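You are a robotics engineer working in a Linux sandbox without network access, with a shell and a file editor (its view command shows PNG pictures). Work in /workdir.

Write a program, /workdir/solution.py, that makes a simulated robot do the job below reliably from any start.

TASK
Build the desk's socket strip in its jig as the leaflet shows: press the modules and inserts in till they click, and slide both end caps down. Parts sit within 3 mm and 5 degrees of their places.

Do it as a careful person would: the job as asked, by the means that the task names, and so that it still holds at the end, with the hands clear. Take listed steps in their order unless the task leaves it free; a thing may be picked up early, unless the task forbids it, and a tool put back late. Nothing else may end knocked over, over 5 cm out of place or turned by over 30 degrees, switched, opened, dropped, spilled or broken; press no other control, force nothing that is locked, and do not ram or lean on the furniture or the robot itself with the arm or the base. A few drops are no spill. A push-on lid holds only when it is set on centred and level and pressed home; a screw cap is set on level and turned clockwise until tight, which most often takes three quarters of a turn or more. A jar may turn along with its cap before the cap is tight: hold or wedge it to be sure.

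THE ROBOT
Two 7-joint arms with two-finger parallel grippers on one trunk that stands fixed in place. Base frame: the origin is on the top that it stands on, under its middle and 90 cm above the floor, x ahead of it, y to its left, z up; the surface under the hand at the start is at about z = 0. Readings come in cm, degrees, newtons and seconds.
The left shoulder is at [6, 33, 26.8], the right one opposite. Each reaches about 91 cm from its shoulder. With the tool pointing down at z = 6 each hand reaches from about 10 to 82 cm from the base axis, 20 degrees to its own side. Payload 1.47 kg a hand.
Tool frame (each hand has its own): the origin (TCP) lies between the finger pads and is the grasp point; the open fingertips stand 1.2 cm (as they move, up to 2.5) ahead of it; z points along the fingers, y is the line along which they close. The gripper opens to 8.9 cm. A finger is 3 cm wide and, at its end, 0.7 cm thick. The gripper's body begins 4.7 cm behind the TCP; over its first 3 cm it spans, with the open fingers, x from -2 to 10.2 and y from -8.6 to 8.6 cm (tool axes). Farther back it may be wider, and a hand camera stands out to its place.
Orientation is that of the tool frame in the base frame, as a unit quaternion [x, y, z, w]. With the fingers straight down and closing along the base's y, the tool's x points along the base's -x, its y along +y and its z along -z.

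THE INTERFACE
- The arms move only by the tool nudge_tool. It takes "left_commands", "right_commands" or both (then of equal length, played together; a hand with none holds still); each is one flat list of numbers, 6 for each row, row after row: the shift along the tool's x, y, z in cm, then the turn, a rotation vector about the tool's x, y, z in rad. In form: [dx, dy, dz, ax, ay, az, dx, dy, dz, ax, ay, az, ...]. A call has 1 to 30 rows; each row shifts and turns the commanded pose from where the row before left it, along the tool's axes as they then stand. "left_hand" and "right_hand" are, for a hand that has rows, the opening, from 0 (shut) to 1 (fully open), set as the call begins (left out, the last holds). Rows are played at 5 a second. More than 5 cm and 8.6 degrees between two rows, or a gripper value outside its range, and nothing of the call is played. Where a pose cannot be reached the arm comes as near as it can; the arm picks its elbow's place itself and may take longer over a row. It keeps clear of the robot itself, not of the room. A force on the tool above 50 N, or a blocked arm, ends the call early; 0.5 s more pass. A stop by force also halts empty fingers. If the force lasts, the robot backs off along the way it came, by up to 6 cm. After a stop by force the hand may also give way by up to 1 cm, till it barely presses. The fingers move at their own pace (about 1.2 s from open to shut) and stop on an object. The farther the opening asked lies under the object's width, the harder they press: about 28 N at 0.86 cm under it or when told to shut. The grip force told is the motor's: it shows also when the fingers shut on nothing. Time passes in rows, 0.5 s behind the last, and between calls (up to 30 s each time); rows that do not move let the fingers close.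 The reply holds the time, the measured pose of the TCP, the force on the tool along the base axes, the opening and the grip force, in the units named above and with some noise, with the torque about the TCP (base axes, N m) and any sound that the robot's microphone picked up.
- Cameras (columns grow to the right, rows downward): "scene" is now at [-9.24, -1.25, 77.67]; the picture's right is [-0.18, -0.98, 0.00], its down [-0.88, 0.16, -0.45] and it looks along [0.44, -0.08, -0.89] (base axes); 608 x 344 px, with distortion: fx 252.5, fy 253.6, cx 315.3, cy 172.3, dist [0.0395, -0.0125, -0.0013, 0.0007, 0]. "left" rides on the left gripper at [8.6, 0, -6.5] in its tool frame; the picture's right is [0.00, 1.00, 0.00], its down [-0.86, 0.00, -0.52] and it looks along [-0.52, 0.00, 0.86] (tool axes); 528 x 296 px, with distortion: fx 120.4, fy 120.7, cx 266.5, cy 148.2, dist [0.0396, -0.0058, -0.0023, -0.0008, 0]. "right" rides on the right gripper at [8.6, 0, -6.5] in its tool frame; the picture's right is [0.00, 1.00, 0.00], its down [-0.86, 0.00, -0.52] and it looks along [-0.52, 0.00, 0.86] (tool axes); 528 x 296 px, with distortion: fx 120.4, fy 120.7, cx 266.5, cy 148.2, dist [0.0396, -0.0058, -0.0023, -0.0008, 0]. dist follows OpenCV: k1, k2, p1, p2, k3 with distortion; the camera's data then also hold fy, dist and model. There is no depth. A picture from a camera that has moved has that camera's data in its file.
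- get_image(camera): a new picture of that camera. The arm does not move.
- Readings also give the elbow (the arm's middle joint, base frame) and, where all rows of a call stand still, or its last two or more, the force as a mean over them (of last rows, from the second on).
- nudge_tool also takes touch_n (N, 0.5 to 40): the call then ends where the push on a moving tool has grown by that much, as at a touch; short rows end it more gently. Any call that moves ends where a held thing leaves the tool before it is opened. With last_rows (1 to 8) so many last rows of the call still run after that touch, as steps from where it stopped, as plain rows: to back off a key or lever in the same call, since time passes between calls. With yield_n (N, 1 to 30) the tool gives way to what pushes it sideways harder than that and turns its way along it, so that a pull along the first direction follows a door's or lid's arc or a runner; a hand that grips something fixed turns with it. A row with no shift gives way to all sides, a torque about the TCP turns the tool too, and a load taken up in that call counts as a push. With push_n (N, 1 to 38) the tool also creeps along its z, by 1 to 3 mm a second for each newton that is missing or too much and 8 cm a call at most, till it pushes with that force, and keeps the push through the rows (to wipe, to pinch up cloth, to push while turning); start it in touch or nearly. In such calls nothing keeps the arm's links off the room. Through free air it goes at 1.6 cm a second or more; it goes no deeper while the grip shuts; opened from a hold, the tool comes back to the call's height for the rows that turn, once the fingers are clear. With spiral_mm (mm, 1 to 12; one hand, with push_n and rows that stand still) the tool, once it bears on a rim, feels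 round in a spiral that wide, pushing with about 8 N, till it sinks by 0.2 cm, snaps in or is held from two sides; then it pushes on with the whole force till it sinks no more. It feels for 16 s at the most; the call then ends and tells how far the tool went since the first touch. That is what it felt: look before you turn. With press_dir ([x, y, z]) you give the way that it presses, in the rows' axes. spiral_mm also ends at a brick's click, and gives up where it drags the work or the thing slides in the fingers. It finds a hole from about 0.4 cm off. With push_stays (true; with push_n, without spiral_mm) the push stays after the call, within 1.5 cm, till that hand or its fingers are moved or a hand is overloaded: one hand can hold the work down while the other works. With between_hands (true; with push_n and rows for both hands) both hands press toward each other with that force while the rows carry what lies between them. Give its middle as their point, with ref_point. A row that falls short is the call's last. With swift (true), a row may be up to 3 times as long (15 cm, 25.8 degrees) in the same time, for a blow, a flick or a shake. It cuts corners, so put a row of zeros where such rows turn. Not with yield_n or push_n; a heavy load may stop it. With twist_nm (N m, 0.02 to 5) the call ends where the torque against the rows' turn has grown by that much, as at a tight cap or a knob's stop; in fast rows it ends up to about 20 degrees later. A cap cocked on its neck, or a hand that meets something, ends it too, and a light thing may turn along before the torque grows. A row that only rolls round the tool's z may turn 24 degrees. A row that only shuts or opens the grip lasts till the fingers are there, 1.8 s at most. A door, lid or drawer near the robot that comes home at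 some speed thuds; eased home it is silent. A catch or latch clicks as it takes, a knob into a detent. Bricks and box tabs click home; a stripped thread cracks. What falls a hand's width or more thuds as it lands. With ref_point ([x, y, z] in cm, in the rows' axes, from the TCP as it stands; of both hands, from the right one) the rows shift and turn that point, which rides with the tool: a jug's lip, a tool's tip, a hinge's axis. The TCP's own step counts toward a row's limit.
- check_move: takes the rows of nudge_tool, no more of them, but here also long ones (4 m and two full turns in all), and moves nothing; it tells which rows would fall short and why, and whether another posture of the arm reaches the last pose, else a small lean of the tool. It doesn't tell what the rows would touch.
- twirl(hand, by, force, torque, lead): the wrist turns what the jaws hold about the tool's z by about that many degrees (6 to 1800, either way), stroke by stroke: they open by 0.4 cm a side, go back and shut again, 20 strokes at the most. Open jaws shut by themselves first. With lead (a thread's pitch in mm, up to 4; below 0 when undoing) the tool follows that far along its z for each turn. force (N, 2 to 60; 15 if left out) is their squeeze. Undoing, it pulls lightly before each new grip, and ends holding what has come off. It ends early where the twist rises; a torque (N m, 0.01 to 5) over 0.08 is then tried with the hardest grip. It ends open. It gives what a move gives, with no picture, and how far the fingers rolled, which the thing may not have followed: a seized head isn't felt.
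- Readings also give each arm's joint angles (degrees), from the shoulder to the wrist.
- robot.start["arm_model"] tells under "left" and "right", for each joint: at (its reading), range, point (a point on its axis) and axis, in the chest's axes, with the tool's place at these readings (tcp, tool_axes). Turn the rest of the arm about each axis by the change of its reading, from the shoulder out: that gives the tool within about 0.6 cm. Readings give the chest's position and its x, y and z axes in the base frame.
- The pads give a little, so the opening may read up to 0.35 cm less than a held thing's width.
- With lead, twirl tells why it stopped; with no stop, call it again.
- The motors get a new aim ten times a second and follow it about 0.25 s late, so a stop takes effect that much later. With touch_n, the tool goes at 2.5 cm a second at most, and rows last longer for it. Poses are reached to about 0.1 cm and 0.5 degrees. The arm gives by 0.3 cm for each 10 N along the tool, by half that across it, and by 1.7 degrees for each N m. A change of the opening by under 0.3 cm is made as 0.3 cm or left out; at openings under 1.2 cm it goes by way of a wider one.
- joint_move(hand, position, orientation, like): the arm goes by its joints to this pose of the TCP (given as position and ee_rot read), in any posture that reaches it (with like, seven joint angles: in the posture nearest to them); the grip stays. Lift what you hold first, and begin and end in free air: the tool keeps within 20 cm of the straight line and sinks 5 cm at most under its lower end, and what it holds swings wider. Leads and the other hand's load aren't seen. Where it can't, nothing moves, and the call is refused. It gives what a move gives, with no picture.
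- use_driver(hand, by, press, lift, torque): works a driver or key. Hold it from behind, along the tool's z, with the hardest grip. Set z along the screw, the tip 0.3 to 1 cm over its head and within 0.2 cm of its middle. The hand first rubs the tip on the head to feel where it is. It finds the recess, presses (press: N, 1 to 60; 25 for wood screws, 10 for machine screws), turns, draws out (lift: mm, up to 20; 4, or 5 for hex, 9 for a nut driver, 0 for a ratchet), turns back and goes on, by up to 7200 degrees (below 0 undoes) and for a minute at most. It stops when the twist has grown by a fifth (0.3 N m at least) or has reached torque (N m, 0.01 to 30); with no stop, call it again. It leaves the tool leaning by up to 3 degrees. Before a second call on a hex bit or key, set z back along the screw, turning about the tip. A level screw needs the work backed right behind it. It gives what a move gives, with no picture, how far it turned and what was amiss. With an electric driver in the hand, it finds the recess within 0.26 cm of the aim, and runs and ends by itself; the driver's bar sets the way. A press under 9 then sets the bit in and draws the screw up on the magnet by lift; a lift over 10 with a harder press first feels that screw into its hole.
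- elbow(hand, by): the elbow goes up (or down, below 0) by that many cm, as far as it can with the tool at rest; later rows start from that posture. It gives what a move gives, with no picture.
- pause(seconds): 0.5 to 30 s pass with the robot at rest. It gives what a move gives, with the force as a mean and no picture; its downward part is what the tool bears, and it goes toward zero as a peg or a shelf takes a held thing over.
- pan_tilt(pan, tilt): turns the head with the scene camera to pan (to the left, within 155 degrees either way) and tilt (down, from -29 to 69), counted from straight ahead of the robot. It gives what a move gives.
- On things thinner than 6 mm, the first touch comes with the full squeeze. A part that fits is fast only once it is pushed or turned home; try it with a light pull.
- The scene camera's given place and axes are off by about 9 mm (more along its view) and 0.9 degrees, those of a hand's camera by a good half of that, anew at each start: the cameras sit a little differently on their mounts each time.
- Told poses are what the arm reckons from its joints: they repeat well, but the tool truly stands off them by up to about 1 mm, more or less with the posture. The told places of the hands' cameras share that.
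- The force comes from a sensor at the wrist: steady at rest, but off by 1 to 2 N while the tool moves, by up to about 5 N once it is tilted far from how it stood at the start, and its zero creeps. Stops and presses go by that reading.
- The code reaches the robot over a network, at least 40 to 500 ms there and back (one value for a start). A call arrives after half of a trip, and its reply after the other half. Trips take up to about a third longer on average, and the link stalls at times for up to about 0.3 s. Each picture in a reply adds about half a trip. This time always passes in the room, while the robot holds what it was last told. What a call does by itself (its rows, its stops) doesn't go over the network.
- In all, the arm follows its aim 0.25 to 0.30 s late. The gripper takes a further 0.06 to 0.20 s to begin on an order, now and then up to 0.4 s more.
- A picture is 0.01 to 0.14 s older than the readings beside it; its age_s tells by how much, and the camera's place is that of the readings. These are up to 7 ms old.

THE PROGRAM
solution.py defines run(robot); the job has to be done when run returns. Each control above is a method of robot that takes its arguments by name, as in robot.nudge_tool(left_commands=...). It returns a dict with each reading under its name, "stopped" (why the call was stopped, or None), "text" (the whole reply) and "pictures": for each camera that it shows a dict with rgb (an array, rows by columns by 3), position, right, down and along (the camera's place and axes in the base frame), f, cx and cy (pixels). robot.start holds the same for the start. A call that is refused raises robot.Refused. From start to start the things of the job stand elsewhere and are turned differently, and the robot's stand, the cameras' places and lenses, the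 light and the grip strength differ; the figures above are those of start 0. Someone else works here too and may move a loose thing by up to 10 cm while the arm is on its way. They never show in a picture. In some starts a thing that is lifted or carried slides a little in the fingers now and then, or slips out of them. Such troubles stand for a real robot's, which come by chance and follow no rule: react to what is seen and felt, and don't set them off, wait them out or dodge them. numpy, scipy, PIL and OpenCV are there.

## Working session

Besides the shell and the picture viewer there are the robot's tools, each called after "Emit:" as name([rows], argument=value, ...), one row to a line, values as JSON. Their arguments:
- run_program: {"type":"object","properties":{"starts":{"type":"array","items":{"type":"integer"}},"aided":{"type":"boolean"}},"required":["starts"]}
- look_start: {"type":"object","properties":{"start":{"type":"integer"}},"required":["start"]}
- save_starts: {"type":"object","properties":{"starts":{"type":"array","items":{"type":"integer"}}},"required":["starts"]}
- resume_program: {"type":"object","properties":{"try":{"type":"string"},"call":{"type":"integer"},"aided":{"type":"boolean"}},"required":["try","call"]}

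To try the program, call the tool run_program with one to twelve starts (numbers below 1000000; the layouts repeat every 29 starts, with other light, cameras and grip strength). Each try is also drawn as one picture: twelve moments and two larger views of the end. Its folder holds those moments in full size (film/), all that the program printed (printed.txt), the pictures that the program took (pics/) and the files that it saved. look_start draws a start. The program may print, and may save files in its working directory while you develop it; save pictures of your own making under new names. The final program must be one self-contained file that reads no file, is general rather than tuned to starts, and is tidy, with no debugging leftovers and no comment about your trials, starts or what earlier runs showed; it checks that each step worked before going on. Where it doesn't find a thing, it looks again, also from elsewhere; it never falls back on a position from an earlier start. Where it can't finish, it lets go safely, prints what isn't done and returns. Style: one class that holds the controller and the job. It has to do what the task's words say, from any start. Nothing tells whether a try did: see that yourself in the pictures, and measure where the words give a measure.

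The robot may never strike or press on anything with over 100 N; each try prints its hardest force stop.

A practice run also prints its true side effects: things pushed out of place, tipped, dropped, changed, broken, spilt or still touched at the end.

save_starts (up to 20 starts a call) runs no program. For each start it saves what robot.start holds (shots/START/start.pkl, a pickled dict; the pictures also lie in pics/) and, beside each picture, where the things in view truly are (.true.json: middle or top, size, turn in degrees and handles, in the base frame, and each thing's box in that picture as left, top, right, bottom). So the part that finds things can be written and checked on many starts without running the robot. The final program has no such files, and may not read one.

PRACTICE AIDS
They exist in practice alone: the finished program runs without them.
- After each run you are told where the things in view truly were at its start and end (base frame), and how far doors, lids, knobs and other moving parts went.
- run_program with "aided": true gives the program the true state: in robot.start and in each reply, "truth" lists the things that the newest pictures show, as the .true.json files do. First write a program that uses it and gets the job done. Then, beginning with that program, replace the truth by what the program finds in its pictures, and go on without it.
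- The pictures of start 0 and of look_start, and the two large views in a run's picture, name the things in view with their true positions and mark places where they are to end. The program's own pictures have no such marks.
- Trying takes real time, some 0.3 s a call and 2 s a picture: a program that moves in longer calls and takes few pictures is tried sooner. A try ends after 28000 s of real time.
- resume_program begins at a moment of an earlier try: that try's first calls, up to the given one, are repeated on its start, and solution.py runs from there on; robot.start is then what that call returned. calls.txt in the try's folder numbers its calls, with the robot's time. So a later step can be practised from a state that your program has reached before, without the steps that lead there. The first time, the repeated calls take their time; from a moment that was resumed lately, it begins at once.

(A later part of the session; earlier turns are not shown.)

```bash
cd /workdir && bash build.sh && cat build.sh && wc -l src/*.py && cat src/a_model.py
```

```text
1542 solution.py
cd /workdir; cat src/*.py | sed "s/^CHAOS = 0/CHAOS = ${1:-0}/" > solution.py; python3 -c "import ast;ast.parse(open('solution.py').read())"; wc -l solution.py
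  539 src/a_model.py
  325 src/b_see.py
  202 src/c_move.py
  385 src/d_job.py
   91 src/z_debug.py
 1542 total
"""Builds the desk's socket strip in its jig, in the order that the leaflet shows.

The hand cameras are calibrated on the board and the channel. Parts are found by
comparing box models with the pictures, stood upright where they lie, set into
their slots and pressed home. Lengths are in cm and angles in degrees; a pose is
a 4 x 4 matrix in the base frame.
"""
from collections import Counter
from contextlib import suppress
from itertools import islice, product
from types import SimpleNamespace as Record

import cv2
import numpy as np
from numpy.linalg import inv, norm
from scipy.optimize import minimize
from scipy.spatial.transform import Rotation

X, Y, Z = np.eye(3)


# ---------------------------------------------------------------- geometry

def rigid(position=(0, 0, 0), rotvec=(0, 0, 0)):
    """Poses from positions and rotation vectors (rad)."""
    position, rotvec = np.broadcast_arrays(position, rotvec)
    pose = np.zeros(position.shape[:-1] + (4, 4))
    axes = Rotation.from_rotvec(np.array(rotvec, float).reshape(-1, 3)).as_matrix()
    pose[..., :3, :3] = axes.reshape(position.shape + (3,))
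    pose[..., :3, 3] = position
    pose[..., 3, 3] = 1
    return pose


def turn(axis, degrees):
    return rigid(rotvec=np.multiply.outer(np.radians(degrees), axis))


def frame(position, x, y, z):
    return rigid(position, Rotation.from_matrix(np.array([x, y, z]).T).as_rotvec())


def place(pose):
    return pose[..., :3, 3]


def rotvec(pose):
    return Rotation.from_matrix(pose[..., :3, :3]).as_rotvec()


def carry(pose, points):
    """Points given in the frame of a pose, in the frame that the pose is given in."""
    if pose.ndim == 2:
        return points @ pose[:3, :3].T + place(pose)
    return np.atleast_2d(points) @ pose[:, :3, :3].transpose(0, 2, 1) + place(pose)[:, None]


def stepped(pose, step, pivot):
    """The pose shifted by step[:3] and turned by step[3:] about the pivot."""
    return rigid(pivot + step[..., :3], step[..., 3:]) @ rigid(-pivot) @ pose


def apart(a, b):
    """Distance and angle between two poses."""
    return norm(place(a) - place(b)), np.degrees(norm(rotvec(inv(a) @ b)))


def unit(vectors):
    return vectors / (norm(vectors, axis=-1, keepdims=True) + 1e-12)


def lean(axis):
    """Angle between a direction and straight up."""
    return np.degrees(np.arccos(np.clip(axis[..., 2], -1, 1)))


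def bearing(vector):
    return np.degrees(np.arctan2(vector[..., 1], vector[..., 0]))


def wrap(degrees):
    return (degrees + 180) % 360 - 180


def lattice(*ticks):
    return np.stack(np.meshgrid(*ticks, indexing="ij"), -1).astype(float)


def downward(position, heading):
    """The tool pointing down; the heading leads from its camera to its fingers."""
    return rigid(position) @ turn(Z, heading) @ turn(Y, 180)


# ------------------------------------------------------------------ colours

# A colour is (red against blue, purple against green, brightness) of the log
# picture, counted from the board's. Each paint has a mean and a spread, first
# for faces that look up and then for shaded ones.
COLOUR_AXES = np.array([[1, .5, 0], [0, -1, 1], [-1, .5, 0]], np.float32)
PAINTS = {
    "board": [(0, -.01, 0, .06, .045, .35), (0, -.01, 0, .06, .045, .35)],
    "desk": [(.27, .19, .58, .03, .025, .28), (.27, .18, .10, .03, .025, .28)],
    "white": [(.165, .205, .78, .03, .025, .25), (.17, .18, .17, .035, .03, .30)],
    "grey": [(.125, .205, .33, .03, .025, .22), (.13, .155, -.25, .04, .035, .28)],
    "black": [(.13, .21, -.38, .045, .035, .27), (.14, .13, -1.08, .09, .065, .35)],
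    "red": [(1.12, .60, -.27, .30, .10, .33), (1.30, .66, -1.05, .33, .17, .45)],
    "yellow": [(1.26, -.17, .58, .25, .11, .25), (1.58, -.35, .14, .30, .13, .30)],
    "blue": [(-.66, .275, .03, .18, .05, .25), (-.90, .18, -.67, .22, .08, .30)],
    "wood": [(.70, .20, .10, .20, .08, .40), (.70, .20, -.50, .20, .08, .40)],
    "metal": [(.20, .21, .50, .08, .04, .60), (.20, .20, -.60, .09, .05, .80)],
    "socket": [(.20, .20, -.20, .50, .10, .50), (.20, .20, -.20, .50, .10, .50)],
    "yellow hole": [(1.62, -.26, -.50, .30, .16, .40), (1.62, -.26, -.50, .30, .16, .40)],
}
PAINT = {name: 2 * i for i, name in enumerate(PAINTS)}
MEANS, SPREADS = np.split(np.array(list(PAINTS.values()), np.float32).reshape(-1, 6), 2, axis=1)
MISMATCH = 5.0


def colours_of(rgb):
    """The colour at each pixel; one on a blurred border takes that of the nearer side."""
    soft = cv2.GaussianBlur(rgb, (0, 0), .7)
    steep = np.log(cv2.GaussianBlur(norm(np.gradient(soft, axis=(0, 1)), axis=(0, 3)), (0, 0), .7) + 3)
    rows, columns = np.float32(np.indices(steep.shape) - np.clip(7 * np.array(np.gradient(steep)), -1.5, 1.5))
    return np.log(cv2.remap(soft, columns, rows, cv2.INTER_LINEAR) + 8) @ COLOUR_AXES


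def paint_costs(colours):
    """How badly each colour suits each paint, up to MISMATCH."""
    cost = sum(((colours[..., k, None] - MEANS[:, k]) / SPREADS[:, k]) ** 2 for k in range(3))
    return np.minimum(cost / 2, MISMATCH)


# ------------------------------------------------------------------- shapes

def block(half_x, half_y, bottom, top, paint, x=0, y=0, edges="all"):
    """A box; edges tells which of its edges show crisply: "all", "top" or None."""
    return Record(low=np.array([x - half_x, y - half_y, bottom]),
                  high=np.array([x + half_x, y + half_y, top]), paint=PAINT[paint], edges=edges)


def mark(half_x, half_y, paint, x=0, y=0, round_=False):
    """A hole or a print on a top face."""
    return Record(at=np.array([x, y, 0.]), half=np.array([half_x, half_y, 0.]),
                  paint=PAINT[paint] + 1, round=round_)


def box_edges(low, high, top_only):
    """Rows of a point and a direction along the edges of a box."""
    rows = []
    for axis in range(2 if top_only else 3):
        ticks = [[low[0], high[0]], [low[1], high[1]], [high[2]] if top_only else [low[2], high[2]]]
        count = int(np.clip((high[axis] - low[axis]) / .4, 1, 45))
        ticks[axis] = np.linspace(low[axis], high[axis], count + 2)[1:-1]
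        rows += [np.r_[point, np.eye(3)[axis]] for point in lattice(*ticks).reshape(-1, 3)]
    return rows


def make_shape(blocks, marks=(), rounding=0):
    rows = [row for b in blocks if b.edges for row in box_edges(b.low, b.high, b.edges == "top")]
    for m in marks:
        if m.round:
            spokes = turn(Z, np.arange(0, 360, 18))
            rows += list(np.c_[m.at + m.half * spokes[:, :3, 0], spokes[:, :3, 1]])
        elif m.paint != PAINT["socket"] + 1:
            rows += box_edges(m.at - m.half, m.at + m.half, True)
    low, high = np.min([b.low for b in blocks], 0), np.max([b.high for b in blocks], 0)
    return Record(blocks=list(blocks), marks=list(marks), edges=np.reshape(rows, (-1, 6)), low=low,
                  high=high, middle=(low + high) / 2, radius=norm(high - low) / 2, rounding=rounding)


def joined(shape, other, pose):
    """A shape with another one added at a pose that keeps the boxes square."""
    blocks = []
    for b in other.blocks:
        corners = carry(pose, np.array([b.low, b.high]))
        blocks.append(Record(low=corners.min(0), high=corners.max(0), paint=b.paint, edges=b.edges and "top"))
    marks = [Record(**{**vars(m), "at": carry(pose, m.at)}) for m in other.marks]
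    return make_shape(shape.blocks + blocks, shape.marks + marks)


def module(half_x, paint, knobs=(), marks=()):
    return make_shape([block(half_x, 2.45, -1, 0, paint), block(half_x - .16, 2.19, -4.15, -1, paint), *knobs], marks)


def channel():
    def wall(half_x, half_y, x, y):
        return block(half_x, half_y, -3.6, 0, "metal", x, y, "top")

    blocks = [block(12.3, 2.27, -3.6, -3.3, "metal", edges=None)]
    for side in (1, -1):
        blocks += [wall(13.6, .16, 0, 2.43 * side), wall(.21, 2.27, 12.51 * side, 0)]
        for cheek in (1, -1):
            blocks += [wall(.24, .55, 12.96 * side, 1.72 * cheek), wall(.2, .835, 13.4 * side, 1.435 * cheek)]
    dividers = (-10.125, -7.875, -3.375, 1.125, 5.625, 7.875)
    return make_shape(blocks + [block(.09, 2.27, -3.3, -.4, "black", x, edges="top") for x in dividers])


# A part's origin is the middle of its top, with x along the channel once it is
# in. Its first block is the head, by which it is held, and its second the body.
SHAPES = {
    "switch module": module(1.11, "white", knobs=[block(.61, 1.25, 0, .4, "red")]),
    "fuse module": module(1.11, "grey", knobs=[block(.58, .58, 0, .45, "black", edges=None)]),
    "white mains module": module(2.24, "white", marks=[mark(1.87, 1.87, "white", round_=True)]),
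    "red mains module": module(2.24, "red", marks=[mark(1.87, 1.87, "red", round_=True)]),
    "charging module": module(1.11, "black", marks=[mark(.75, .38, "socket", y=y) for y in (1, -1)]),
    "network module": module(2.24, "yellow", marks=[mark(.76, .84, "yellow hole", x=x) for x in (1.1, -1.1)]),
    "network insert": make_shape([block(.85, .95, -.9, 0, "blue"), block(.7, .79, -2.36, -.9, "blue")],
                                 [mark(.58, .45, "socket")]),
    "end cap": make_shape([block(1.34, 2.56, -1, 0, "black"), block(.72, 2.56, -4.52, -1, "black", x=.62),
                           block(.19, 1.12, -4.52, -1, "black", x=-.81),
                           block(.26, .55, -4.52, -1, "black", x=-.36, edges=None)]),
}
BOARD_TOP, RIM = .8, 4.4
BOARD = make_shape([block(14, 31, -BOARD_TOP, 0, "board", edges="top")])
DESK = make_shape([block(200, 200, -9, 0, "desk", edges=None)])
CHANNEL = channel()
JIG = make_shape([block(10.2, 3.8, -3.6, -2.2, "wood", edges=None)])
JIG_ON_BOARD = rigid((-7, 0, RIM - BOARD_TOP)) @ turn(Z, -90)
LEAFLET = make_shape([block(.5, 22, 0, 30, "white", x=.5, edges=None)])
COLUMN = make_shape([block(6.5, 6.5, -9, 36, "white", edges=None)], rounding=6.5)
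HEAD_POLE = make_shape([block(5, 5, -9, 80, "grey", edges=None)], rounding=5)
FENCE = make_shape([block(50, 100, -9, 30, "white", x=77, edges=None)]
                   + [block(50, 50, -9, 28, "white", x=58, y=y, edges=None) for y in (103, -103)])
RESTS = np.array([np.eye(4), turn(Y, 90), turn(X, 90), turn(X, 180), turn(Y, -90), turn(X, -90)])


def slot(kind, along, top=1., entry=3.2, ways=(0, 180), press=20, fingers=3.2, clicks=True):
    """A part's place in the channel's frame; its foot meets the opening entry cm above that."""
    return Record(kind=kind, poses=rigid((along, 0, top)) @ turn(Z, ways), entry=entry,
                  press=press, fingers=fingers, clicks=clicks)


# The leaflet's steps; the channel's x runs from the robot's left to its right.
STEPS = [
    slot("switch module", -11.25),
    slot("fuse module", -9),
    slot("white mains module", -5.625),
    slot("white mains module", -1.125),
    slot("red mains module", 3.375),
    slot("charging module", 6.75),
    slot("network module", 10.125),
    slot("network insert", 9.025, top=1.9, entry=1.5, press=24, fingers=0),
    slot("network insert", 11.225, top=1.9, entry=1.5, press=24, fingers=0),
    slot("end cap", -13.75, entry=3.6, ways=[180], press=10, clicks=False),
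    slot("end cap", 13.75, entry=3.6, ways=[0], press=10, clicks=False),
]

# Where the left camera stands and what it faces, on the board; mirrored for the right one.
SURVEY = [((2, 38, 23), (-3, 15, 0)), ((15, 26, 23), (0, 20, 0)), ((15, 8, 23), (0, 12, 0)),
          ((-2, 0, 16), (-10, 0, 0)), ((-7, -8, 16), (-7, 10, 0)), ((0, 14, 23), (0, 30, 0)),
          ((-15, 4, 23), (0, 14, 0)), ((-13, 24, 23), (5, 28, 0)), ((-7, 8, 16), (-7, -10, 0))]


def middle(thing):
    return carry(thing.pose, thing.shape.middle)


def distance(things, points, limit=10.):
    """Distance from each point to the nearest of the things, up to a limit; below zero inside one."""
    nearest = np.full(len(points), limit)
    for thing in things:
        offset, rounding = points - middle(thing), thing.shape.rounding
        near = np.flatnonzero(np.einsum("ij,ij->i", offset, offset) < (thing.shape.radius + limit) ** 2)
        local = carry(inv(thing.pose), points[near]).T.copy()
        for b in thing.shape.blocks if len(near) else []:
            out = np.maximum(b.low[:, None] - local, local - b.high[:, None]) + rounding
            gap = norm(np.maximum(out, 0), axis=0) + np.minimum(out.max(0), 0) - rounding
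            nearest[near] = np.minimum(nearest[near], gap)
    return nearest


def cast(shape, poses, eyes, rays):
    """For each pose and ray: how many ray lengths away the shape is hit, and on what paint."""
    back = inv(poses).astype(np.float32)
    start = (back[:, :3, :3] @ np.atleast_2d(eyes).T.astype(np.float32) + back[:, :3, 3:]).transpose(1, 0, 2)
    way = (back[:, :3, :3] @ rays.T.astype(np.float32)).transpose(1, 0, 2)
    slope = 1 / np.where(way == 0, np.float32(1e-9), way)
    upward = abs(poses[:, 2, :3]).argmax(1), np.arange(len(poses))
    depth = np.full(way.shape[1:], 1e3, np.float32)
    paint = np.zeros(depth.shape, np.int8)
    for b in shape.blocks:
        first, second = ((np.float32(corner)[:, None, None] - start) * slope for corner in (b.low, b.high))
        near = np.minimum(first, second)
        enter = near.max(0)
        hit = (enter < np.maximum(first, second).min(0)) & (enter < depth) & (enter > 0)
        depth = np.where(hit, enter, depth)
        paint = np.where(hit, np.int8(b.paint) + (near[upward] < enter), paint)
    if shape.marks:
        spot = start + depth * way
        for m in shape.marks:
            x, y, z = abs(spot - np.float32(m.at)[:, None, None])
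            inside = x * x + y * y < m.half[0] ** 2 if m.round else (x < m.half[0]) & (y < m.half[1])
            paint[inside & (z < .01)] = m.paint
    return depth, paint


def render(things, eyes, rays):
    """Depth and paint of what each ray meets first."""
    depth, paint = np.full(len(rays), 1e3), np.full(len(rays), PAINT["desk"])
    ways = unit(rays)
    for thing in things:
        offset = middle(thing) - eyes
        passing = (offset * offset).sum(-1) - (offset * ways).sum(-1) ** 2
        near = np.flatnonzero(passing < thing.shape.radius ** 2)
        if len(near):
            (d,), (p,) = cast(thing.shape, thing.pose[None], eyes if eyes.ndim == 1 else eyes[near], rays[near])
            closer = d < depth[near]
            depth[near[closer]], paint[near[closer]] = d[closer], p[closer]
    return depth, paint


# ----------------------------------------------------------- hand and arm

FULL_OPENING = 8.89
TRAVEL_HEIGHT = 8.2
SHOULDER_ROOM = 18.4         # how far the robot keeps a wrist from the other arm's shoulder
GIVE = .02                   # how far the hand yields sideways for each newton
NARROW, WIDE = .6, 1.4       # how much wider than a part the fingers open around it


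def fingertip(opening):
    """How far the fingertips stand ahead of the TCP; they swing on links."""
    return np.sqrt(5.5 ** 2 - (opening / 2 - .9) ** 2) - 2.99


def finger_points(opening):
    """Points on the finger on the tool's +y side, which thickens towards its knuckle."""
    x, outer, back = lattice(np.linspace(-1.5, 1.5, 9), [0, .5, 1], [0, .4, .8, 1.2, 1.6, 2, 3, 4, 5, 6]).reshape(-1, 3).T
    return np.c_[x, opening / 2 + outer * np.interp(back, [0, 4, 6], [.7, 2.5, 4.2]), fingertip(opening) - back]


BODY_POINTS = np.vstack([points.reshape(-1, 3) for points in (
    lattice(np.linspace(-2.5, 4, 5), np.linspace(-5.2, 5.2, 7), [-4.5, -6]),
    lattice(np.linspace(-4, 4, 5), np.linspace(-5.2, 5.2, 7), [-7.5, -10, -12.5, -15]),
    lattice([6.5, 8.4, 10.2], [-2.4, -.8, .8, 2.4], [-4.8, -7, -10]))])


def hand_points(opening):
    finger = finger_points(opening)
    return np.vstack([finger, finger * (1, -1, 1)])


def chain(arm, joints):
    """For rows of joint angles: the tool's pose, a point on each joint's axis, and that axis."""
    pose, points, axes = np.eye(4), [], []
    for angle, point, axis in zip(np.radians(joints - arm.zero).T, arm.points, arm.axes):
        pose = pose @ rigid(point, np.outer(angle, axis)) @ rigid(-point)
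        points.append(carry(pose, point)[:, 0])
        axes.append(pose[:, :3, :3] @ axis)
    return pose @ arm.tool, np.stack(points, 1), np.stack(axes, 1)


def solve(arm, goals):
    """Elbow-up joint angles for tool poses, and how awkward they are (inf if out of reach)."""
    goals = np.reshape(goals, (-1, 4, 4))
    azimuth = bearing(place(goals) - 20 * goals[:, :3, 2] - arm.points[0])
    joints = np.tile([0, 10, 0, 120, 0, 50, 0.], (len(goals), 1))
    joints[:, 0] = -arm.side * azimuth
    joints[:, 6] = arm.side * wrap(bearing(goals[:, :3, 1]) + 90 - azimuth)
    for _ in range(25):
        tools, points, axes = chain(arm, joints)
        error = np.c_[(place(goals) - place(tools)) / 30, rotvec(goals @ inv(tools))]
        reached = norm(error, axis=1) < 1e-3
        if reached.all():
            break
        rates = np.concatenate([np.cross(axes, place(tools)[:, None] - points) / 30, axes], -1)
        rates[:, 2] = 0
        damped = rates.transpose(0, 2, 1) @ rates + 1e-3 * np.eye(6)
        step = np.degrees(rates @ np.linalg.solve(damped, error[..., None]))[..., 0]
        joints += step / np.maximum(abs(step).max(1, keepdims=True) / 20, 1)
    joints[:, 6] = wrap(joints[:, 6])
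    spare = np.minimum(joints - arm.limits[:, 0], arm.limits[:, 1] - joints).min(1)
    straight = np.minimum(joints[:, 3] - 35, abs(joints[:, 5]))
    strain = np.maximum(20 - spare, 0) / 10 + np.maximum(25 - straight, 0) / 10
    return joints, np.where(reached & (spare > 5), strain, np.inf)


def outline(opening, load=None):
    """Points on the hand and on its load, in the tool's frame, with the room that each needs."""
    points = [BODY_POINTS, hand_points(opening)] + ([carry(load.pose, load.shape.edges[:, :3])] if load else [])
    points = np.vstack(points)
    return points, .6 * (np.arange(len(points)) < len(BODY_POINTS))


def hand_gap(things, tools, opening, load=None):
    """For each pose of the tool, how near the hand comes to the things."""
    points, room = outline(opening, load)
    gaps = distance(things, carry(tools.reshape(-1, 4, 4), points).reshape(-1, 3), 3.)
    return (gaps.reshape(-1, len(points)) - room).min(1)


def wrist_gap(things, arm, joints):
    """For each row of joint angles, how near the wrist and the forearm come to the things."""
    tools, points, _ = chain(arm, joints)
    balls = np.concatenate([carry(tools, np.outer([-17, -21, -25], Z)), points[:, 5:6],
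                            .7 * points[:, 5:6] + .3 * points[:, 3:4]], 1)
    gaps = distance([thing for thing in things if thing is not arm.column], balls.reshape(-1, 3))
    return (gaps.reshape(len(joints), -1) - [5, 5, 5, 7.5, 6.5]).min(1)


def raised(tools, opening, load=None, way=Z):
    """The tool moved along a way till all of the hand and its load is at the travelling height."""
    lowest = carry(tools, outline(opening, load)[0])[..., 2].min(-1)
    return rigid(np.multiply.outer(np.maximum(TRAVEL_HEIGHT - lowest, 0) / way[2], way)) @ tools


# ----------------------------------------------------------------- pictures

def project(view, points):
    """Pixels of points in the base frame."""
    local = carry(inv(view.pose), points)
    depth = np.maximum(local[..., 2], .01)
    x, y = np.clip(local[..., 0] / depth, -2.4, 2.4), np.clip(local[..., 1] / depth, -1.5, 1.5)
    k1, k2, p1, p2, k3 = view.dist
    r2 = x * x + y * y
    bulge = 1 + r2 * (k1 + r2 * (k2 + r2 * k3))
    bent = np.stack([x * bulge + 2 * p1 * x * y + p2 * (r2 + 2 * x * x),
                     y * bulge + 2 * p2 * x * y + p1 * (r2 + 2 * y * y)], -1)
    return np.where((r2 < 5)[..., None], bent * view.focal + view.centre, -9).astype(np.float32)


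def sample(image, pixels, mode=cv2.INTER_LINEAR):
    flat = pixels.reshape(-1, 2)
    rows = np.pad(flat, ((0, 256 - len(flat) % 256), (0, 0))).reshape(-1, 256, 2)
    values = cv2.remap(image, rows, None, mode).reshape(-1, *image.shape[2:])
    return values[:len(flat)].reshape(pixels.shape[:-1] + image.shape[2:])


def edge_misses(thing, others, view, reach):
    """Seeks a thing's visible edges within reach pixels of where they should be.

    Gives the edge points, how many pixels each moves across its edge per cm of
    shift, by how many pixels it misses, and a weight that is zero if not found.
    """
    eye = place(view.pose)
    points = carry(thing.pose, thing.shape.edges[:, :3])
    shown = sample(view.free, project(view, points)) > 0
    points = points[shown]
    rays = points - eye
    across = unit(np.cross(rays, thing.shape.edges[shown, 3:] @ thing.pose[:3, :3].T))
    pixel = (rays @ view.pose[:3, 2] / view.focal[0])[:, None]
    beside = np.vstack([rays + side * pixel * across for side in (0, -.6, .6)])
    depth, paint = (a.reshape(3, -1) for a in render([thing, *others], eye, beside))
    rgb = np.exp((MEANS + view.tint) @ inv(COLOUR_AXES))
    change = rgb[paint[2]] - rgb[paint[1]]
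    shown = (depth[0] > 1 - .05 / norm(rays, axis=1)) & (norm(change, axis=1) > 10)
    points, across, pixel, change = points[shown], across[shown], pixel[shown], change[shown]

    offsets = np.arange(-reach - 1, reach + 1.1, .5)
    pixels = project(view, points[:, None] + offsets[:, None] * (pixel * across)[:, None])
    profile = (sample(view.rgb, pixels, cv2.INTER_CUBIC) * unit(change)[:, None]).sum(-1)
    rise = profile[:, 2:] - profile[:, :-2]
    peaks = rise[:, 1:-1] * ((rise[:, 1:-1] >= rise[:, 2:]) & (rise[:, 1:-1] > rise[:, :-2]))
    best, row = (peaks * np.exp(-.5 * (offsets[2:-2] / reach) ** 2)).argmax(1), np.arange(len(points))
    before, top, after = (rise[row, best + k] for k in range(3))
    miss = offsets[best + 2] + np.clip(.25 * (before - after) / np.minimum(before - 2 * top + after, -1e-6), -.5, .5)
    weight = np.clip((peaks[row, best] - 2.5) / 16, 0, 1) * sample(view.free, pixels).min(1)
    return points, across / pixel, miss, weight


def sensitivity(points, slope, pivot):
    """How the misses change with a shift and with a turn about the pivot."""
    return np.c_[slope, np.cross(points - pivot, slope)]


def robust_step(rows, miss, weight, reach, stiffness, start=0):
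    step = np.zeros(rows.shape[1]) + start
    for scale in (1, .5, .25, .2):
        trust = weight / (1 + ((miss - rows @ step) / (scale * reach)) ** 2)
        step = np.linalg.solve(rows.T * trust @ rows + np.diag(stiffness), rows.T * trust @ miss)
    return step


ANY_WAY, LEVEL, FLAT, SHIFT = (np.eye(6)[list(ways)] for ways in (range(6), (0, 1, 2, 5), (0, 1, 5), range(3)))
STIFFNESS = np.array([1, 1, 1, 10, 10, 10.])


def fit_edges(thing, others, views, freedom, reaches=(3, 2, 2), firmness=1):
    """Moves a thing within its freedom onto its edges; gives the share of them that agree.

    For that share each view may shift a little, since the arm is not exactly where it reckons.
    """
    start, pivot, step = thing.pose, middle(thing), np.zeros(len(freedom))
    for reach in reaches:
        found = [edge_misses(thing, others, view, reach) for view in views]
        points, slope, miss, weight = map(np.concatenate, zip(*found))
        rows = sensitivity(points, slope, middle(thing)) @ freedom.T
        miss = miss + rows @ step
        step = robust_step(rows, miss, weight, reach, firmness * freedom ** 2 @ STIFFNESS, step)
        thing.pose = stepped(start, step @ freedom, pivot)
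    miss = miss - rows @ step
    for own in np.split(np.arange(len(miss)), np.cumsum([len(f[0]) for f in found])[:-1]):
        miss[own] -= slope[own] @ robust_step(slope[own], miss[own], weight[own], reach, np.full(3, 100))
    return ((abs(miss) < .6) & (weight > 0)).sum() / max(len(miss), 10)


def evidence(centre, radius, others, views, count):
    """Rays through a ball, with what each gains if a paint explains it instead of the others."""
    index = np.arange(count)
    disc = radius * np.sqrt((index + .5) / count)[:, None] * turn(Z, 137.508 * index)[:, :2, 0]
    found = []
    for view in views:
        eye = place(view.pose)
        right = unit(np.cross(view.pose[:3, 1], centre - eye))
        targets = centre + disc @ [right, unit(np.cross(centre - eye, right))]
        pixels = project(view, targets)
        rows = np.c_[np.tile(eye, (count, 1)), unit(targets - eye), sample(view.colour, pixels) - view.tint]
        found.append(rows[sample(view.free, pixels) > 0])
    eyes, rays, colours = np.split(np.vstack(found), 3, axis=1)
    depth, paint = render(others, eyes, rays)
    cost, row = paint_costs(colours), np.arange(len(rays))
    behind = np.min([cost[:, :PAINT["white"]].min(1), cost[row, paint], cost[row, paint ^ 1]], 0)
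    return Record(eyes=eyes, rays=rays, depth=depth, cost=cost, gain=behind[:, None] - cost,
                  area=np.pi * radius ** 2 / count)


def judge(shape, poses, seen):
    """For each pose: the gain, the share of its rays that suit it, and the area in sight."""
    depth, paint = cast(shape, poses, seen.eyes, seen.rays)
    shown, row = depth < np.minimum(seen.depth + .2, 999), np.arange(len(seen.rays))
    count = shown.sum(1)
    suits = ((seen.cost[row, paint] < MISMATCH) & (seen.gain[row, paint] > -1.5) & shown).sum(1)
    return (seen.gain[row, paint] * shown).sum(1) * seen.area, suits / np.maximum(count, 1), count * seen.area


def pattern(view, pairs):
    """The steps in colour from each point of the first half to its partner in the second, as a unit vector."""
    soft = np.log(cv2.GaussianBlur(view.rgb, (0, 0), 1.5, sigmaY=.8) + 15)
    first, second = np.split(sample(soft, project(view, pairs)), 2, axis=-2)
    return unit(np.tanh((second - first) @ (COLOUR_AXES * np.float32((4, 2, 2)))).reshape(*pairs.shape[:-2], -1))


def best_views(views, point, count):
    """The nearest views that have the point and its surroundings in sight."""
    around = point + 2.5 * np.array([X, -X, Y, -Y, Z])
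    hidden = [5 - int(sample(view.free, project(view, around)).sum()) for view in views]
    order = np.argsort([norm(place(view.pose) - point) + 12 * n for view, n in zip(views, hidden)])
    return [views[k] for k in order if hidden[k] < 3][:count]
```

```bash
cd /workdir && cat src/b_see.py
```

```text
class StripBuilder:
    """The controller and the job."""

    def __init__(self, robot):
        self.robot = robot
        self.reading = robot.start
        self.random = np.random.default_rng(0)
        self.arms = [self.make_arm(name, side) for name, side in (("left", 1), ("right", -1))]
        self.room = [Record(shape=DESK, pose=np.eye(4)), Record(shape=HEAD_POLE, pose=np.eye(4))]
        self.room += [arm.column for arm in self.arms]
        self.board = self.strip = self.leaflet = None
        self.loose = []          # the parts that are known to lie about
        self.vacated = []        # places from which a part has gone
        self.failed = []         # arms and tool poses that did not work out
        self.done = []           # the steps whose parts are home
        self.clicks = 0

    def make_arm(self, name, side):
        start = self.robot.start
        model, picture = start["arm_model"][name], start["pictures"][name]
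        chest = frame(start["chest position"], *start["chest axes"])
        arm = Record(name=name, side=side, zero=np.array(model["at"]), limits=np.array(model["range"]),
                     points=carry(chest, np.array(model["point"])),
                     axes=unit(np.array(model["axis"]) @ chest[:3, :3].T),
                     tool=chest @ frame(model["tcp"], *model["tool_axes"]),
                     mount=np.eye(4), tint=np.zeros(3), held=None, parked=False)
        arm.column = Record(shape=COLUMN, pose=rigid(arm.points[0] * (1, 1, 0)))
        arm.camera = inv(self.tool(arm)) @ frame(*(picture[key] for key in ("position", "right", "down", "along")))
        return arm

    def tool(self, arm):
        return rigid(self.reading[arm.name + "_position"],
                     Rotation.from_quat(self.reading[arm.name + "_ee_rot"]).as_rotvec())

    def joints(self, arm):
        return np.array(self.reading[arm.name + "_joint angles"])

    def opening(self, arm):
        return self.reading[arm.name + "_grip_width"]

    def things(self, but=None):
        known = [*self.room, self.board, self.strip, self.leaflet, *self.loose]
        return [thing for thing in known if thing is not None and thing is not but]

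    def obstacles(self, but=None):
        """The things, and a fence around the board that keeps the hands off the rest of the desk."""
        return self.things(but) + ([Record(shape=FENCE, pose=self.board.pose)] if self.board else [])

    def to_do(self):
        return [step for step in STEPS if not any(step is done for done in self.done)]

    # ------------------------------------------------------------- seeing

    def snap(self, arm):
        picture = self.robot.get_image(camera=arm.name)["pictures"][arm.name]
        rgb = np.array(picture["rgb"], np.float32)
        view = Record(told=frame(*(picture[key] for key in ("position", "right", "down", "along"))),
                      focal=np.array([picture["f"], picture.get("fy", picture["f"])]),
                      centre=np.array([picture["cx"], picture["cy"]]) - .5,
                      dist=picture.get("dist", np.zeros(5)), opening=self.opening(arm), rgb=rgb,
                      colour=colours_of(rgb))
        self.correct(arm, view)
        return view

    @staticmethod
    def correct(arm, view):
        """Applies the camera's calibration to a view and masks the gripper out."""
        view.pose, view.tint = view.told @ arm.mount, arm.tint
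        tool = view.told @ inv(arm.camera)
        palm = int(project(view, carry(tool, np.array([4, 0, -4.])))[1])
        view.free = np.zeros(view.rgb.shape[:2], np.uint8)
        view.free[2:min(palm, len(view.free) * 3 // 4), 2:-2] = 1
        for finger in np.split(hand_points(view.opening), 2):
            pixels = project(view, carry(tool, finger))
            hull = cv2.convexHull(pixels[pixels[:, 0] > 0].astype(np.int32))
            cv2.fillConvexPoly(view.free, hull, 0)
            cv2.polylines(view.free, [hull], True, 0, 4)

    def find_board(self, views):
        """Finds the green board roughly, as the rectangle that covers the most green."""
        best, size = .2, (2 * BOARD.high[1::-1]).astype(int) + 1
        for yaw in range(-20, 21, 2):
            points = carry(turn(Z, yaw), lattice(range(0, 70), range(-70, 70), [BOARD_TOP])[:, :, 0])
            green = shown = 0
            for view in views:
                pixels = project(view, points)
                free, colour = sample(view.free, pixels), sample(view.colour, pixels)
                green = green + free * np.where(colour[..., 1] + abs(colour[..., 0]) / 2 < -.1, 1, -.5)
                shown = shown + free
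            cover = cv2.GaussianBlur(cv2.blur(green / np.maximum(shown, 1), tuple(size)), (0, 0), 1)
            if cover.max() > best:
                best = cover.max()
                self.board = Record(shape=BOARD, pose=rigid(points.reshape(-1, 3)[cover.argmax()]) @ turn(Z, yaw))
        return self.board is not None

    def measure_tint(self, arm, views):
        """Takes the camera's colour cast and exposure from the board and the desk around it."""
        patch = carry(self.board.pose, lattice(range(-20, 15), range(-38, 39), [0]).reshape(-1, 3))
        found = []
        for view in views:
            pixels = project(view, patch)
            shown = (sample(view.free, pixels) > 0) & (norm(patch - place(view.pose), axis=1) < 35)
            found.append((sample(view.colour, pixels)[shown], self.ground(patch[shown]) > 0))
        colours, on_board = map(np.concatenate, zip(*found))
        board, desk = np.median(colours[on_board], 0), np.median(colours[~on_board], 0)
        arm.tint = board + np.clip(desk - MEANS[PAINT["desk"]] - board, -.06, .06)

    def calibrate(self, arm, views):
        """Fits the camera's mount together with the board and the channel."""
        self.measure_tint(arm, views)
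        for reach in (14, 10, 7, 4, 3, 2, 2, 1.5, 1.5):
            if self.strip is None and reach < 3:
                self.strip = Record(shape=CHANNEL, pose=self.board.pose @ JIG_ON_BOARD)
                self.room.append(Record(shape=JIG, pose=self.strip.pose))
            targets = [self.board, self.strip] if reach < 3 else [self.board]
            found = []
            for view in views:
                self.correct(arm, view)
                for k, thing in enumerate(targets):
                    points, slope, miss, weight = edge_misses(thing, self.things(thing), view, reach)
                    rows = np.zeros((len(miss), 12))
                    rows[:, :6] = -sensitivity(carry(inv(view.pose), points), slope @ view.pose[:3, :3], 0)
                    rows[:, 6 + 3 * k:9 + 3 * k] = sensitivity(points, slope, middle(thing)) @ FLAT.T
                    found.append((rows, miss, weight))
            rows, miss, weight = map(np.concatenate, zip(*found))
            step = robust_step(rows, miss, weight, reach, np.ones(12))
            arm.mount = arm.mount @ rigid(step[:3], step[3:6])
            for thing, move in zip(targets, step[6:].reshape(2, 3)):
                thing.pose = stepped(thing.pose, move @ FLAT, middle(thing))
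        for view in views:
            self.correct(arm, view)
        return np.mean((abs(miss) < .7) & (weight > 0))

    def find_leaflet(self, views):
        """Finds the leaning plane behind the board on which the views agree about the print."""
        sheet = lattice([0], np.arange(-36, 36, .6), np.arange(1.5, 13, .6))[0]

        def plane(back, yaw, slant):
            return self.board.pose @ rigid((BOARD.high[0] + back, 0, -BOARD_TOP)) @ turn(Z, yaw) @ turn(Y, slant)

        def agreement(guess):
            points, prints = carry(plane(*guess), sheet), []
            for view in views:
                pixels = project(view, points)
                grey = sample(view.colour, pixels)[..., 2]
                detail = cv2.GaussianBlur(grey, (0, 0), .7) - cv2.blur(grey, (5, 5))
                prints.append(np.tanh(12 * detail) * cv2.erode(sample(view.free, pixels), np.ones((5, 5))))
            pairs = np.count_nonzero(prints, axis=0) ** 2 + 4
            columns = ((np.sum(prints, 0) ** 2 - np.square(prints).sum(0)) / pairs).mean(1)
            return np.convolve(columns, np.ones(67) / 67, "same")

        def cost(guess):
            return -agreement(guess).max()

        guess = np.array(min(product(np.arange(0, 12, .8), range(-12, 13, 3), [30]), key=cost))
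        simplex = guess + np.vstack([np.zeros(3), np.diag([.4, 1.5, 2])])
        guess = minimize(cost, guess, method="Nelder-Mead", options={"initial_simplex": simplex, "xatol": .05}).x
        self.leaflet = Record(shape=LEAFLET, pose=plane(*guess) @ rigid(sheet[agreement(guess).argmax(), 0] * Y))

    def ground(self, points):
        """Height of the board or the desk under the points."""
        local = abs(carry(inv(self.board.pose), points))
        return BOARD_TOP * ((local[..., 0] < BOARD.high[0]) & (local[..., 1] < BOARD.high[1]))

    def rested(self, shape, poses, may_hover=False):
        """The poses raised or lowered till the shape rests on the ground."""
        points = carry(poses, shape.edges[:, :3])
        rise = (self.ground(points) - points[..., 2]).max(1)
        return rigid(np.outer(np.maximum(rise, 0) if may_hover else rise, Z)) @ poses

    def refine(self, part, views):
        """Fits a part's pose to its edges; one that nearly stands upright does so exactly."""
        others = self.things(part)
        share = fit_edges(part, others, views, ANY_WAY)
        if lean(part.pose[:3, 2]) < 5:
            part.pose = stepped(part.pose, np.r_[0, 0, 0, np.cross(part.pose[:3, 2], Z)], middle(part))
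            share = fit_edges(part, others, views, LEVEL, (2, 2))
        return share

    def identify(self, spot, kinds, views):
        """The part, of any of these kinds and resting on any face, that best explains a spot."""
        radius = max(SHAPES[kind].radius for kind in kinds) + 1
        centre = spot + .3 * radius * Z * (spot[2] < RIM)
        views = best_views(views, centre, 7)
        if len(views) < 2:
            return None
        seen = evidence(centre, radius, self.things(), views, 1800 // len(views))
        may_hover = distance([self.strip], spot[None])[0] < 1.5
        guesses = []
        for kind in kinds:
            shape, symmetric = SHAPES[kind], kind != "end cap"
            for rest in RESTS[:4] if symmetric else RESTS:
                poses = rigid(centre) @ turn(Z, np.arange(0, 360, 15)) @ rest @ rigid(-shape.middle)
                poses = self.rested(shape, poses, may_hover)
                gains = judge(shape, poses, seen)[0]
                quarters = np.arange(2 if symmetric and abs(rest[2, 2]) > .5 else 4)
                guesses += [Record(kind=kind, shape=shape, pose=poses[k], studied=False)
                            for k in gains.argmax() - 6 * quarters]
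        for step in [step for step in self.to_do()[:1] if may_hover and step.kind in kinds]:
            poses = rigid(np.outer(np.linspace(0, step.entry, 25), Z)) @ self.strip.pose @ step.poses[0]
            gains = judge(SHAPES[step.kind], poses, seen)[0]
            guesses.append(Record(kind=step.kind, shape=SHAPES[step.kind], pose=poses[gains.argmax()], studied=False))
        for progress in np.linspace(0, 1, 11):
            for guess in guesses:
                steps = self.random.normal(size=(16, 6)) * .6 * .2 ** progress * (1, 1, 1, .35, .35, .35)
                steps[:8, 2:5] = steps[0] = 0
                poses = self.rested(guess.shape, stepped(guess.pose, steps, middle(guess)), may_hover)
                gains = judge(guess.shape, poses, seen)[0]
                guess.pose, guess.gain = poses[gains.argmax()], gains.max()
            guesses = sorted(guesses, key=lambda guess: -guess.gain)[:int(28 - 18 * progress ** .5)]
            guesses = [guess for guess in guesses if guess.gain > (.45 + .3 * progress) * max(guesses[0].gain, 10)]
        seen = evidence(centre, radius, self.things(), views, 1500)
        for guess in guesses:
            guess.sharp = self.refine(guess, views)
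            (guess.gain,), (guess.suits,), (guess.area,) = judge(guess.shape, guess.pose[None], seen)
        part = max(guesses, key=lambda guess: guess.gain * guess.sharp, default=None)
        if part: part.rivals = guesses
        return part

    def occupancy(self, views, on_strip):
        """Points just over the ground, how well each view sees them, and which paints it sees there."""
        points = carry(self.board.pose, lattice(np.arange(-28, 26, .5), np.arange(-45, 45, .5), [0])[:, :, 0])
        inside = (abs(carry(inv(self.strip.pose), points))[..., :2] < CHANNEL.high[:2]).all(-1)
        points[..., 2] = np.where(inside, RIM + 1.5 if on_strip else 0, self.ground(points) + .7)
        flat, weights, paints = points.reshape(-1, 3), [], []
        for view in views:
            pixels = project(view, flat)
            cost = paint_costs(sample(view.colour, pixels) - view.tint)[:, :PAINT["wood"]]
            odds = np.exp(-np.minimum(cost[:, ::2], cost[:, 1::2]))
            paints.append(odds / odds.sum(1, keepdims=True))
            weights.append(sample(view.free, pixels) * np.minimum(28 / norm(flat - place(view.pose), axis=1), 1) ** 4)
        return points, np.array(weights, np.float32), np.array(paints, np.float32)

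    def missing(self):
        return Counter(step.kind for step in self.to_do()) - Counter(part.kind for part in self.loose)

    def detect(self, views, on_strip=False):
        """Adds the missing parts that stand where no view sees the ground."""
        grid, weights, paints = self.occupancy(views, on_strip)
        points = grid.reshape(-1, 3)
        untried = np.ones(len(points), bool)
        added = self.things()
        for _ in range(6 + 2 * sum(self.missing().values())):
            if not self.missing():
                break
            untried &= distance(added, points) > .4
            for view, weight in zip(views, weights):
                shown = np.flatnonzero(weight)
                weight[shown] *= render(added, place(view.pose), points[shown] - place(view.pose))[0] > 1
            shares = np.einsum("vn,vnp->np", weights, paints) / (weights.sum(0)[:, None] + .3)
            filled = np.maximum(shares[:, 2:].sum(1) - 3 * shares[:, 0] - 1.5 * shares[:, 1], 0) * untried
            filled *= np.count_nonzero(weights > .1, axis=0) >= 2
            filled = cv2.GaussianBlur(filled.reshape(grid.shape[:2]), (0, 0), 2).ravel()
            if filled.max() < .12:
                break
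            spot = points[filled.argmax()]
            away = norm(points - spot, axis=1)
            share = shares[away < .8].mean(0)
            kinds = [kind for kind, shape in SHAPES.items() if share[shape.blocks[0].paint // 2] > .15]
            kinds = list(self.missing()) if on_strip else kinds
            part = self.identify(spot, kinds, views) if set(kinds) & set(self.missing()) else None
            self.note(spot, filled.max(), part)
            if part and part.suits > .6 and part.sharp > .47 and part.gain > part.area:
                self.loose.append(part)
                added = [part]
            else:
                untried &= away > 2.5
                added = []

    def forget(self, part):
        self.loose = [other for other in self.loose if other is not part]

    def has_gone(self, part, views, others):
        """Whether the views have a part's place in sight and show something else there."""
        views = [view for view in best_views(views, middle(part), 3) if norm(place(view.pose) - middle(part)) < 35]
        if not views:
            return False
        seen = evidence(middle(part), part.shape.radius, others, views, 400)
        _, (suits,), (area,) = judge(part.shape, part.pose[None], seen)
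        self.note("gone?", part.kind, suits, area) if suits < .7 and area > 1 else 0
        return area > .6 * part.shape.radius ** 2 and suits < .5

    def review(self, views):
        """Forgets the parts that are no longer where they were."""
        for part in [part for part in self.loose if self.has_gone(part, views, self.things(part))]:
            self.forget(part)
            self.vacated.append(middle(part))

    def find_slot(self, view, in_hand):
        """Corrects the strip's place from a view taken right over it."""
        before = self.strip.pose
        sharp = fit_edges(self.strip, [in_hand, *self.things(self.strip)], [view], SHIFT, (2, 2), firmness=800)
        self.note("strip", sharp, place(self.strip.pose))
        if sharp < .5:
            self.strip.pose = before

    def memorise_load(self, arm):
        """Keeps the pattern on the part that was just gripped, to tell later whether it has slid."""
        view, load = self.snap(arm), arm.held
        pose, eye = self.tool(arm) @ load.pose, place(view.pose)
        ticks = np.arange(-load.shape.radius, load.shape.radius, .1)
        rays = carry(pose, load.shape.middle) + lattice(ticks[::2], ticks) @ view.pose[:3, :2].T - eye
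        depth = cast(load.shape, pose[None], eye, rays.reshape(-1, 3))[0].reshape(rays.shape[:2])
        skin = carry(inv(pose), eye + depth[..., None] * rays)
        inside = cv2.erode(sample(view.free, project(view, eye + rays)) * (depth < 999), np.ones((3, 7)))[:, 1:-1] > 0
        load.pairs = np.vstack([skin[:, :-2][inside], skin[:, 2:][inside]])
        load.pattern = pattern(view, carry(pose, load.pairs))

    def follow_load(self, arm, view):
        """Finds out whether the held part has slid down or swung between the pads, and by how much."""
        self.check_grip(arm)
        tool, load = self.tool(arm), arm.held
        expected, closing = tool @ load.pose, tool[:3, 1]
        freedom = np.array([np.r_[unit(Z - closing * closing[2]), 0, 0, 0], np.r_[0, 0, 0, closing]])
        slides = lattice(np.arange(-30, 21) / 20, np.arange(-12, 13) / 16).reshape(-1, 2)
        poses = stepped(expected, slides @ freedom, carry(expected, load.point))
        match = pattern(view, carry(poses, load.pairs)) @ load.pattern - abs(slides) @ (.1, .4)
        still, best = match[(abs(slides) < (.12, .07)).all(1)].max(), match.argmax()
        self.note("load", still, match[best], slides[best] * (1, 57.3))
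        if match[best] < max(still + .15, .4):
            return False
        self.note("SLID", slides[best] * (1, 57.3))
        load.pose = inv(tool) @ poses[best]
        return True
```

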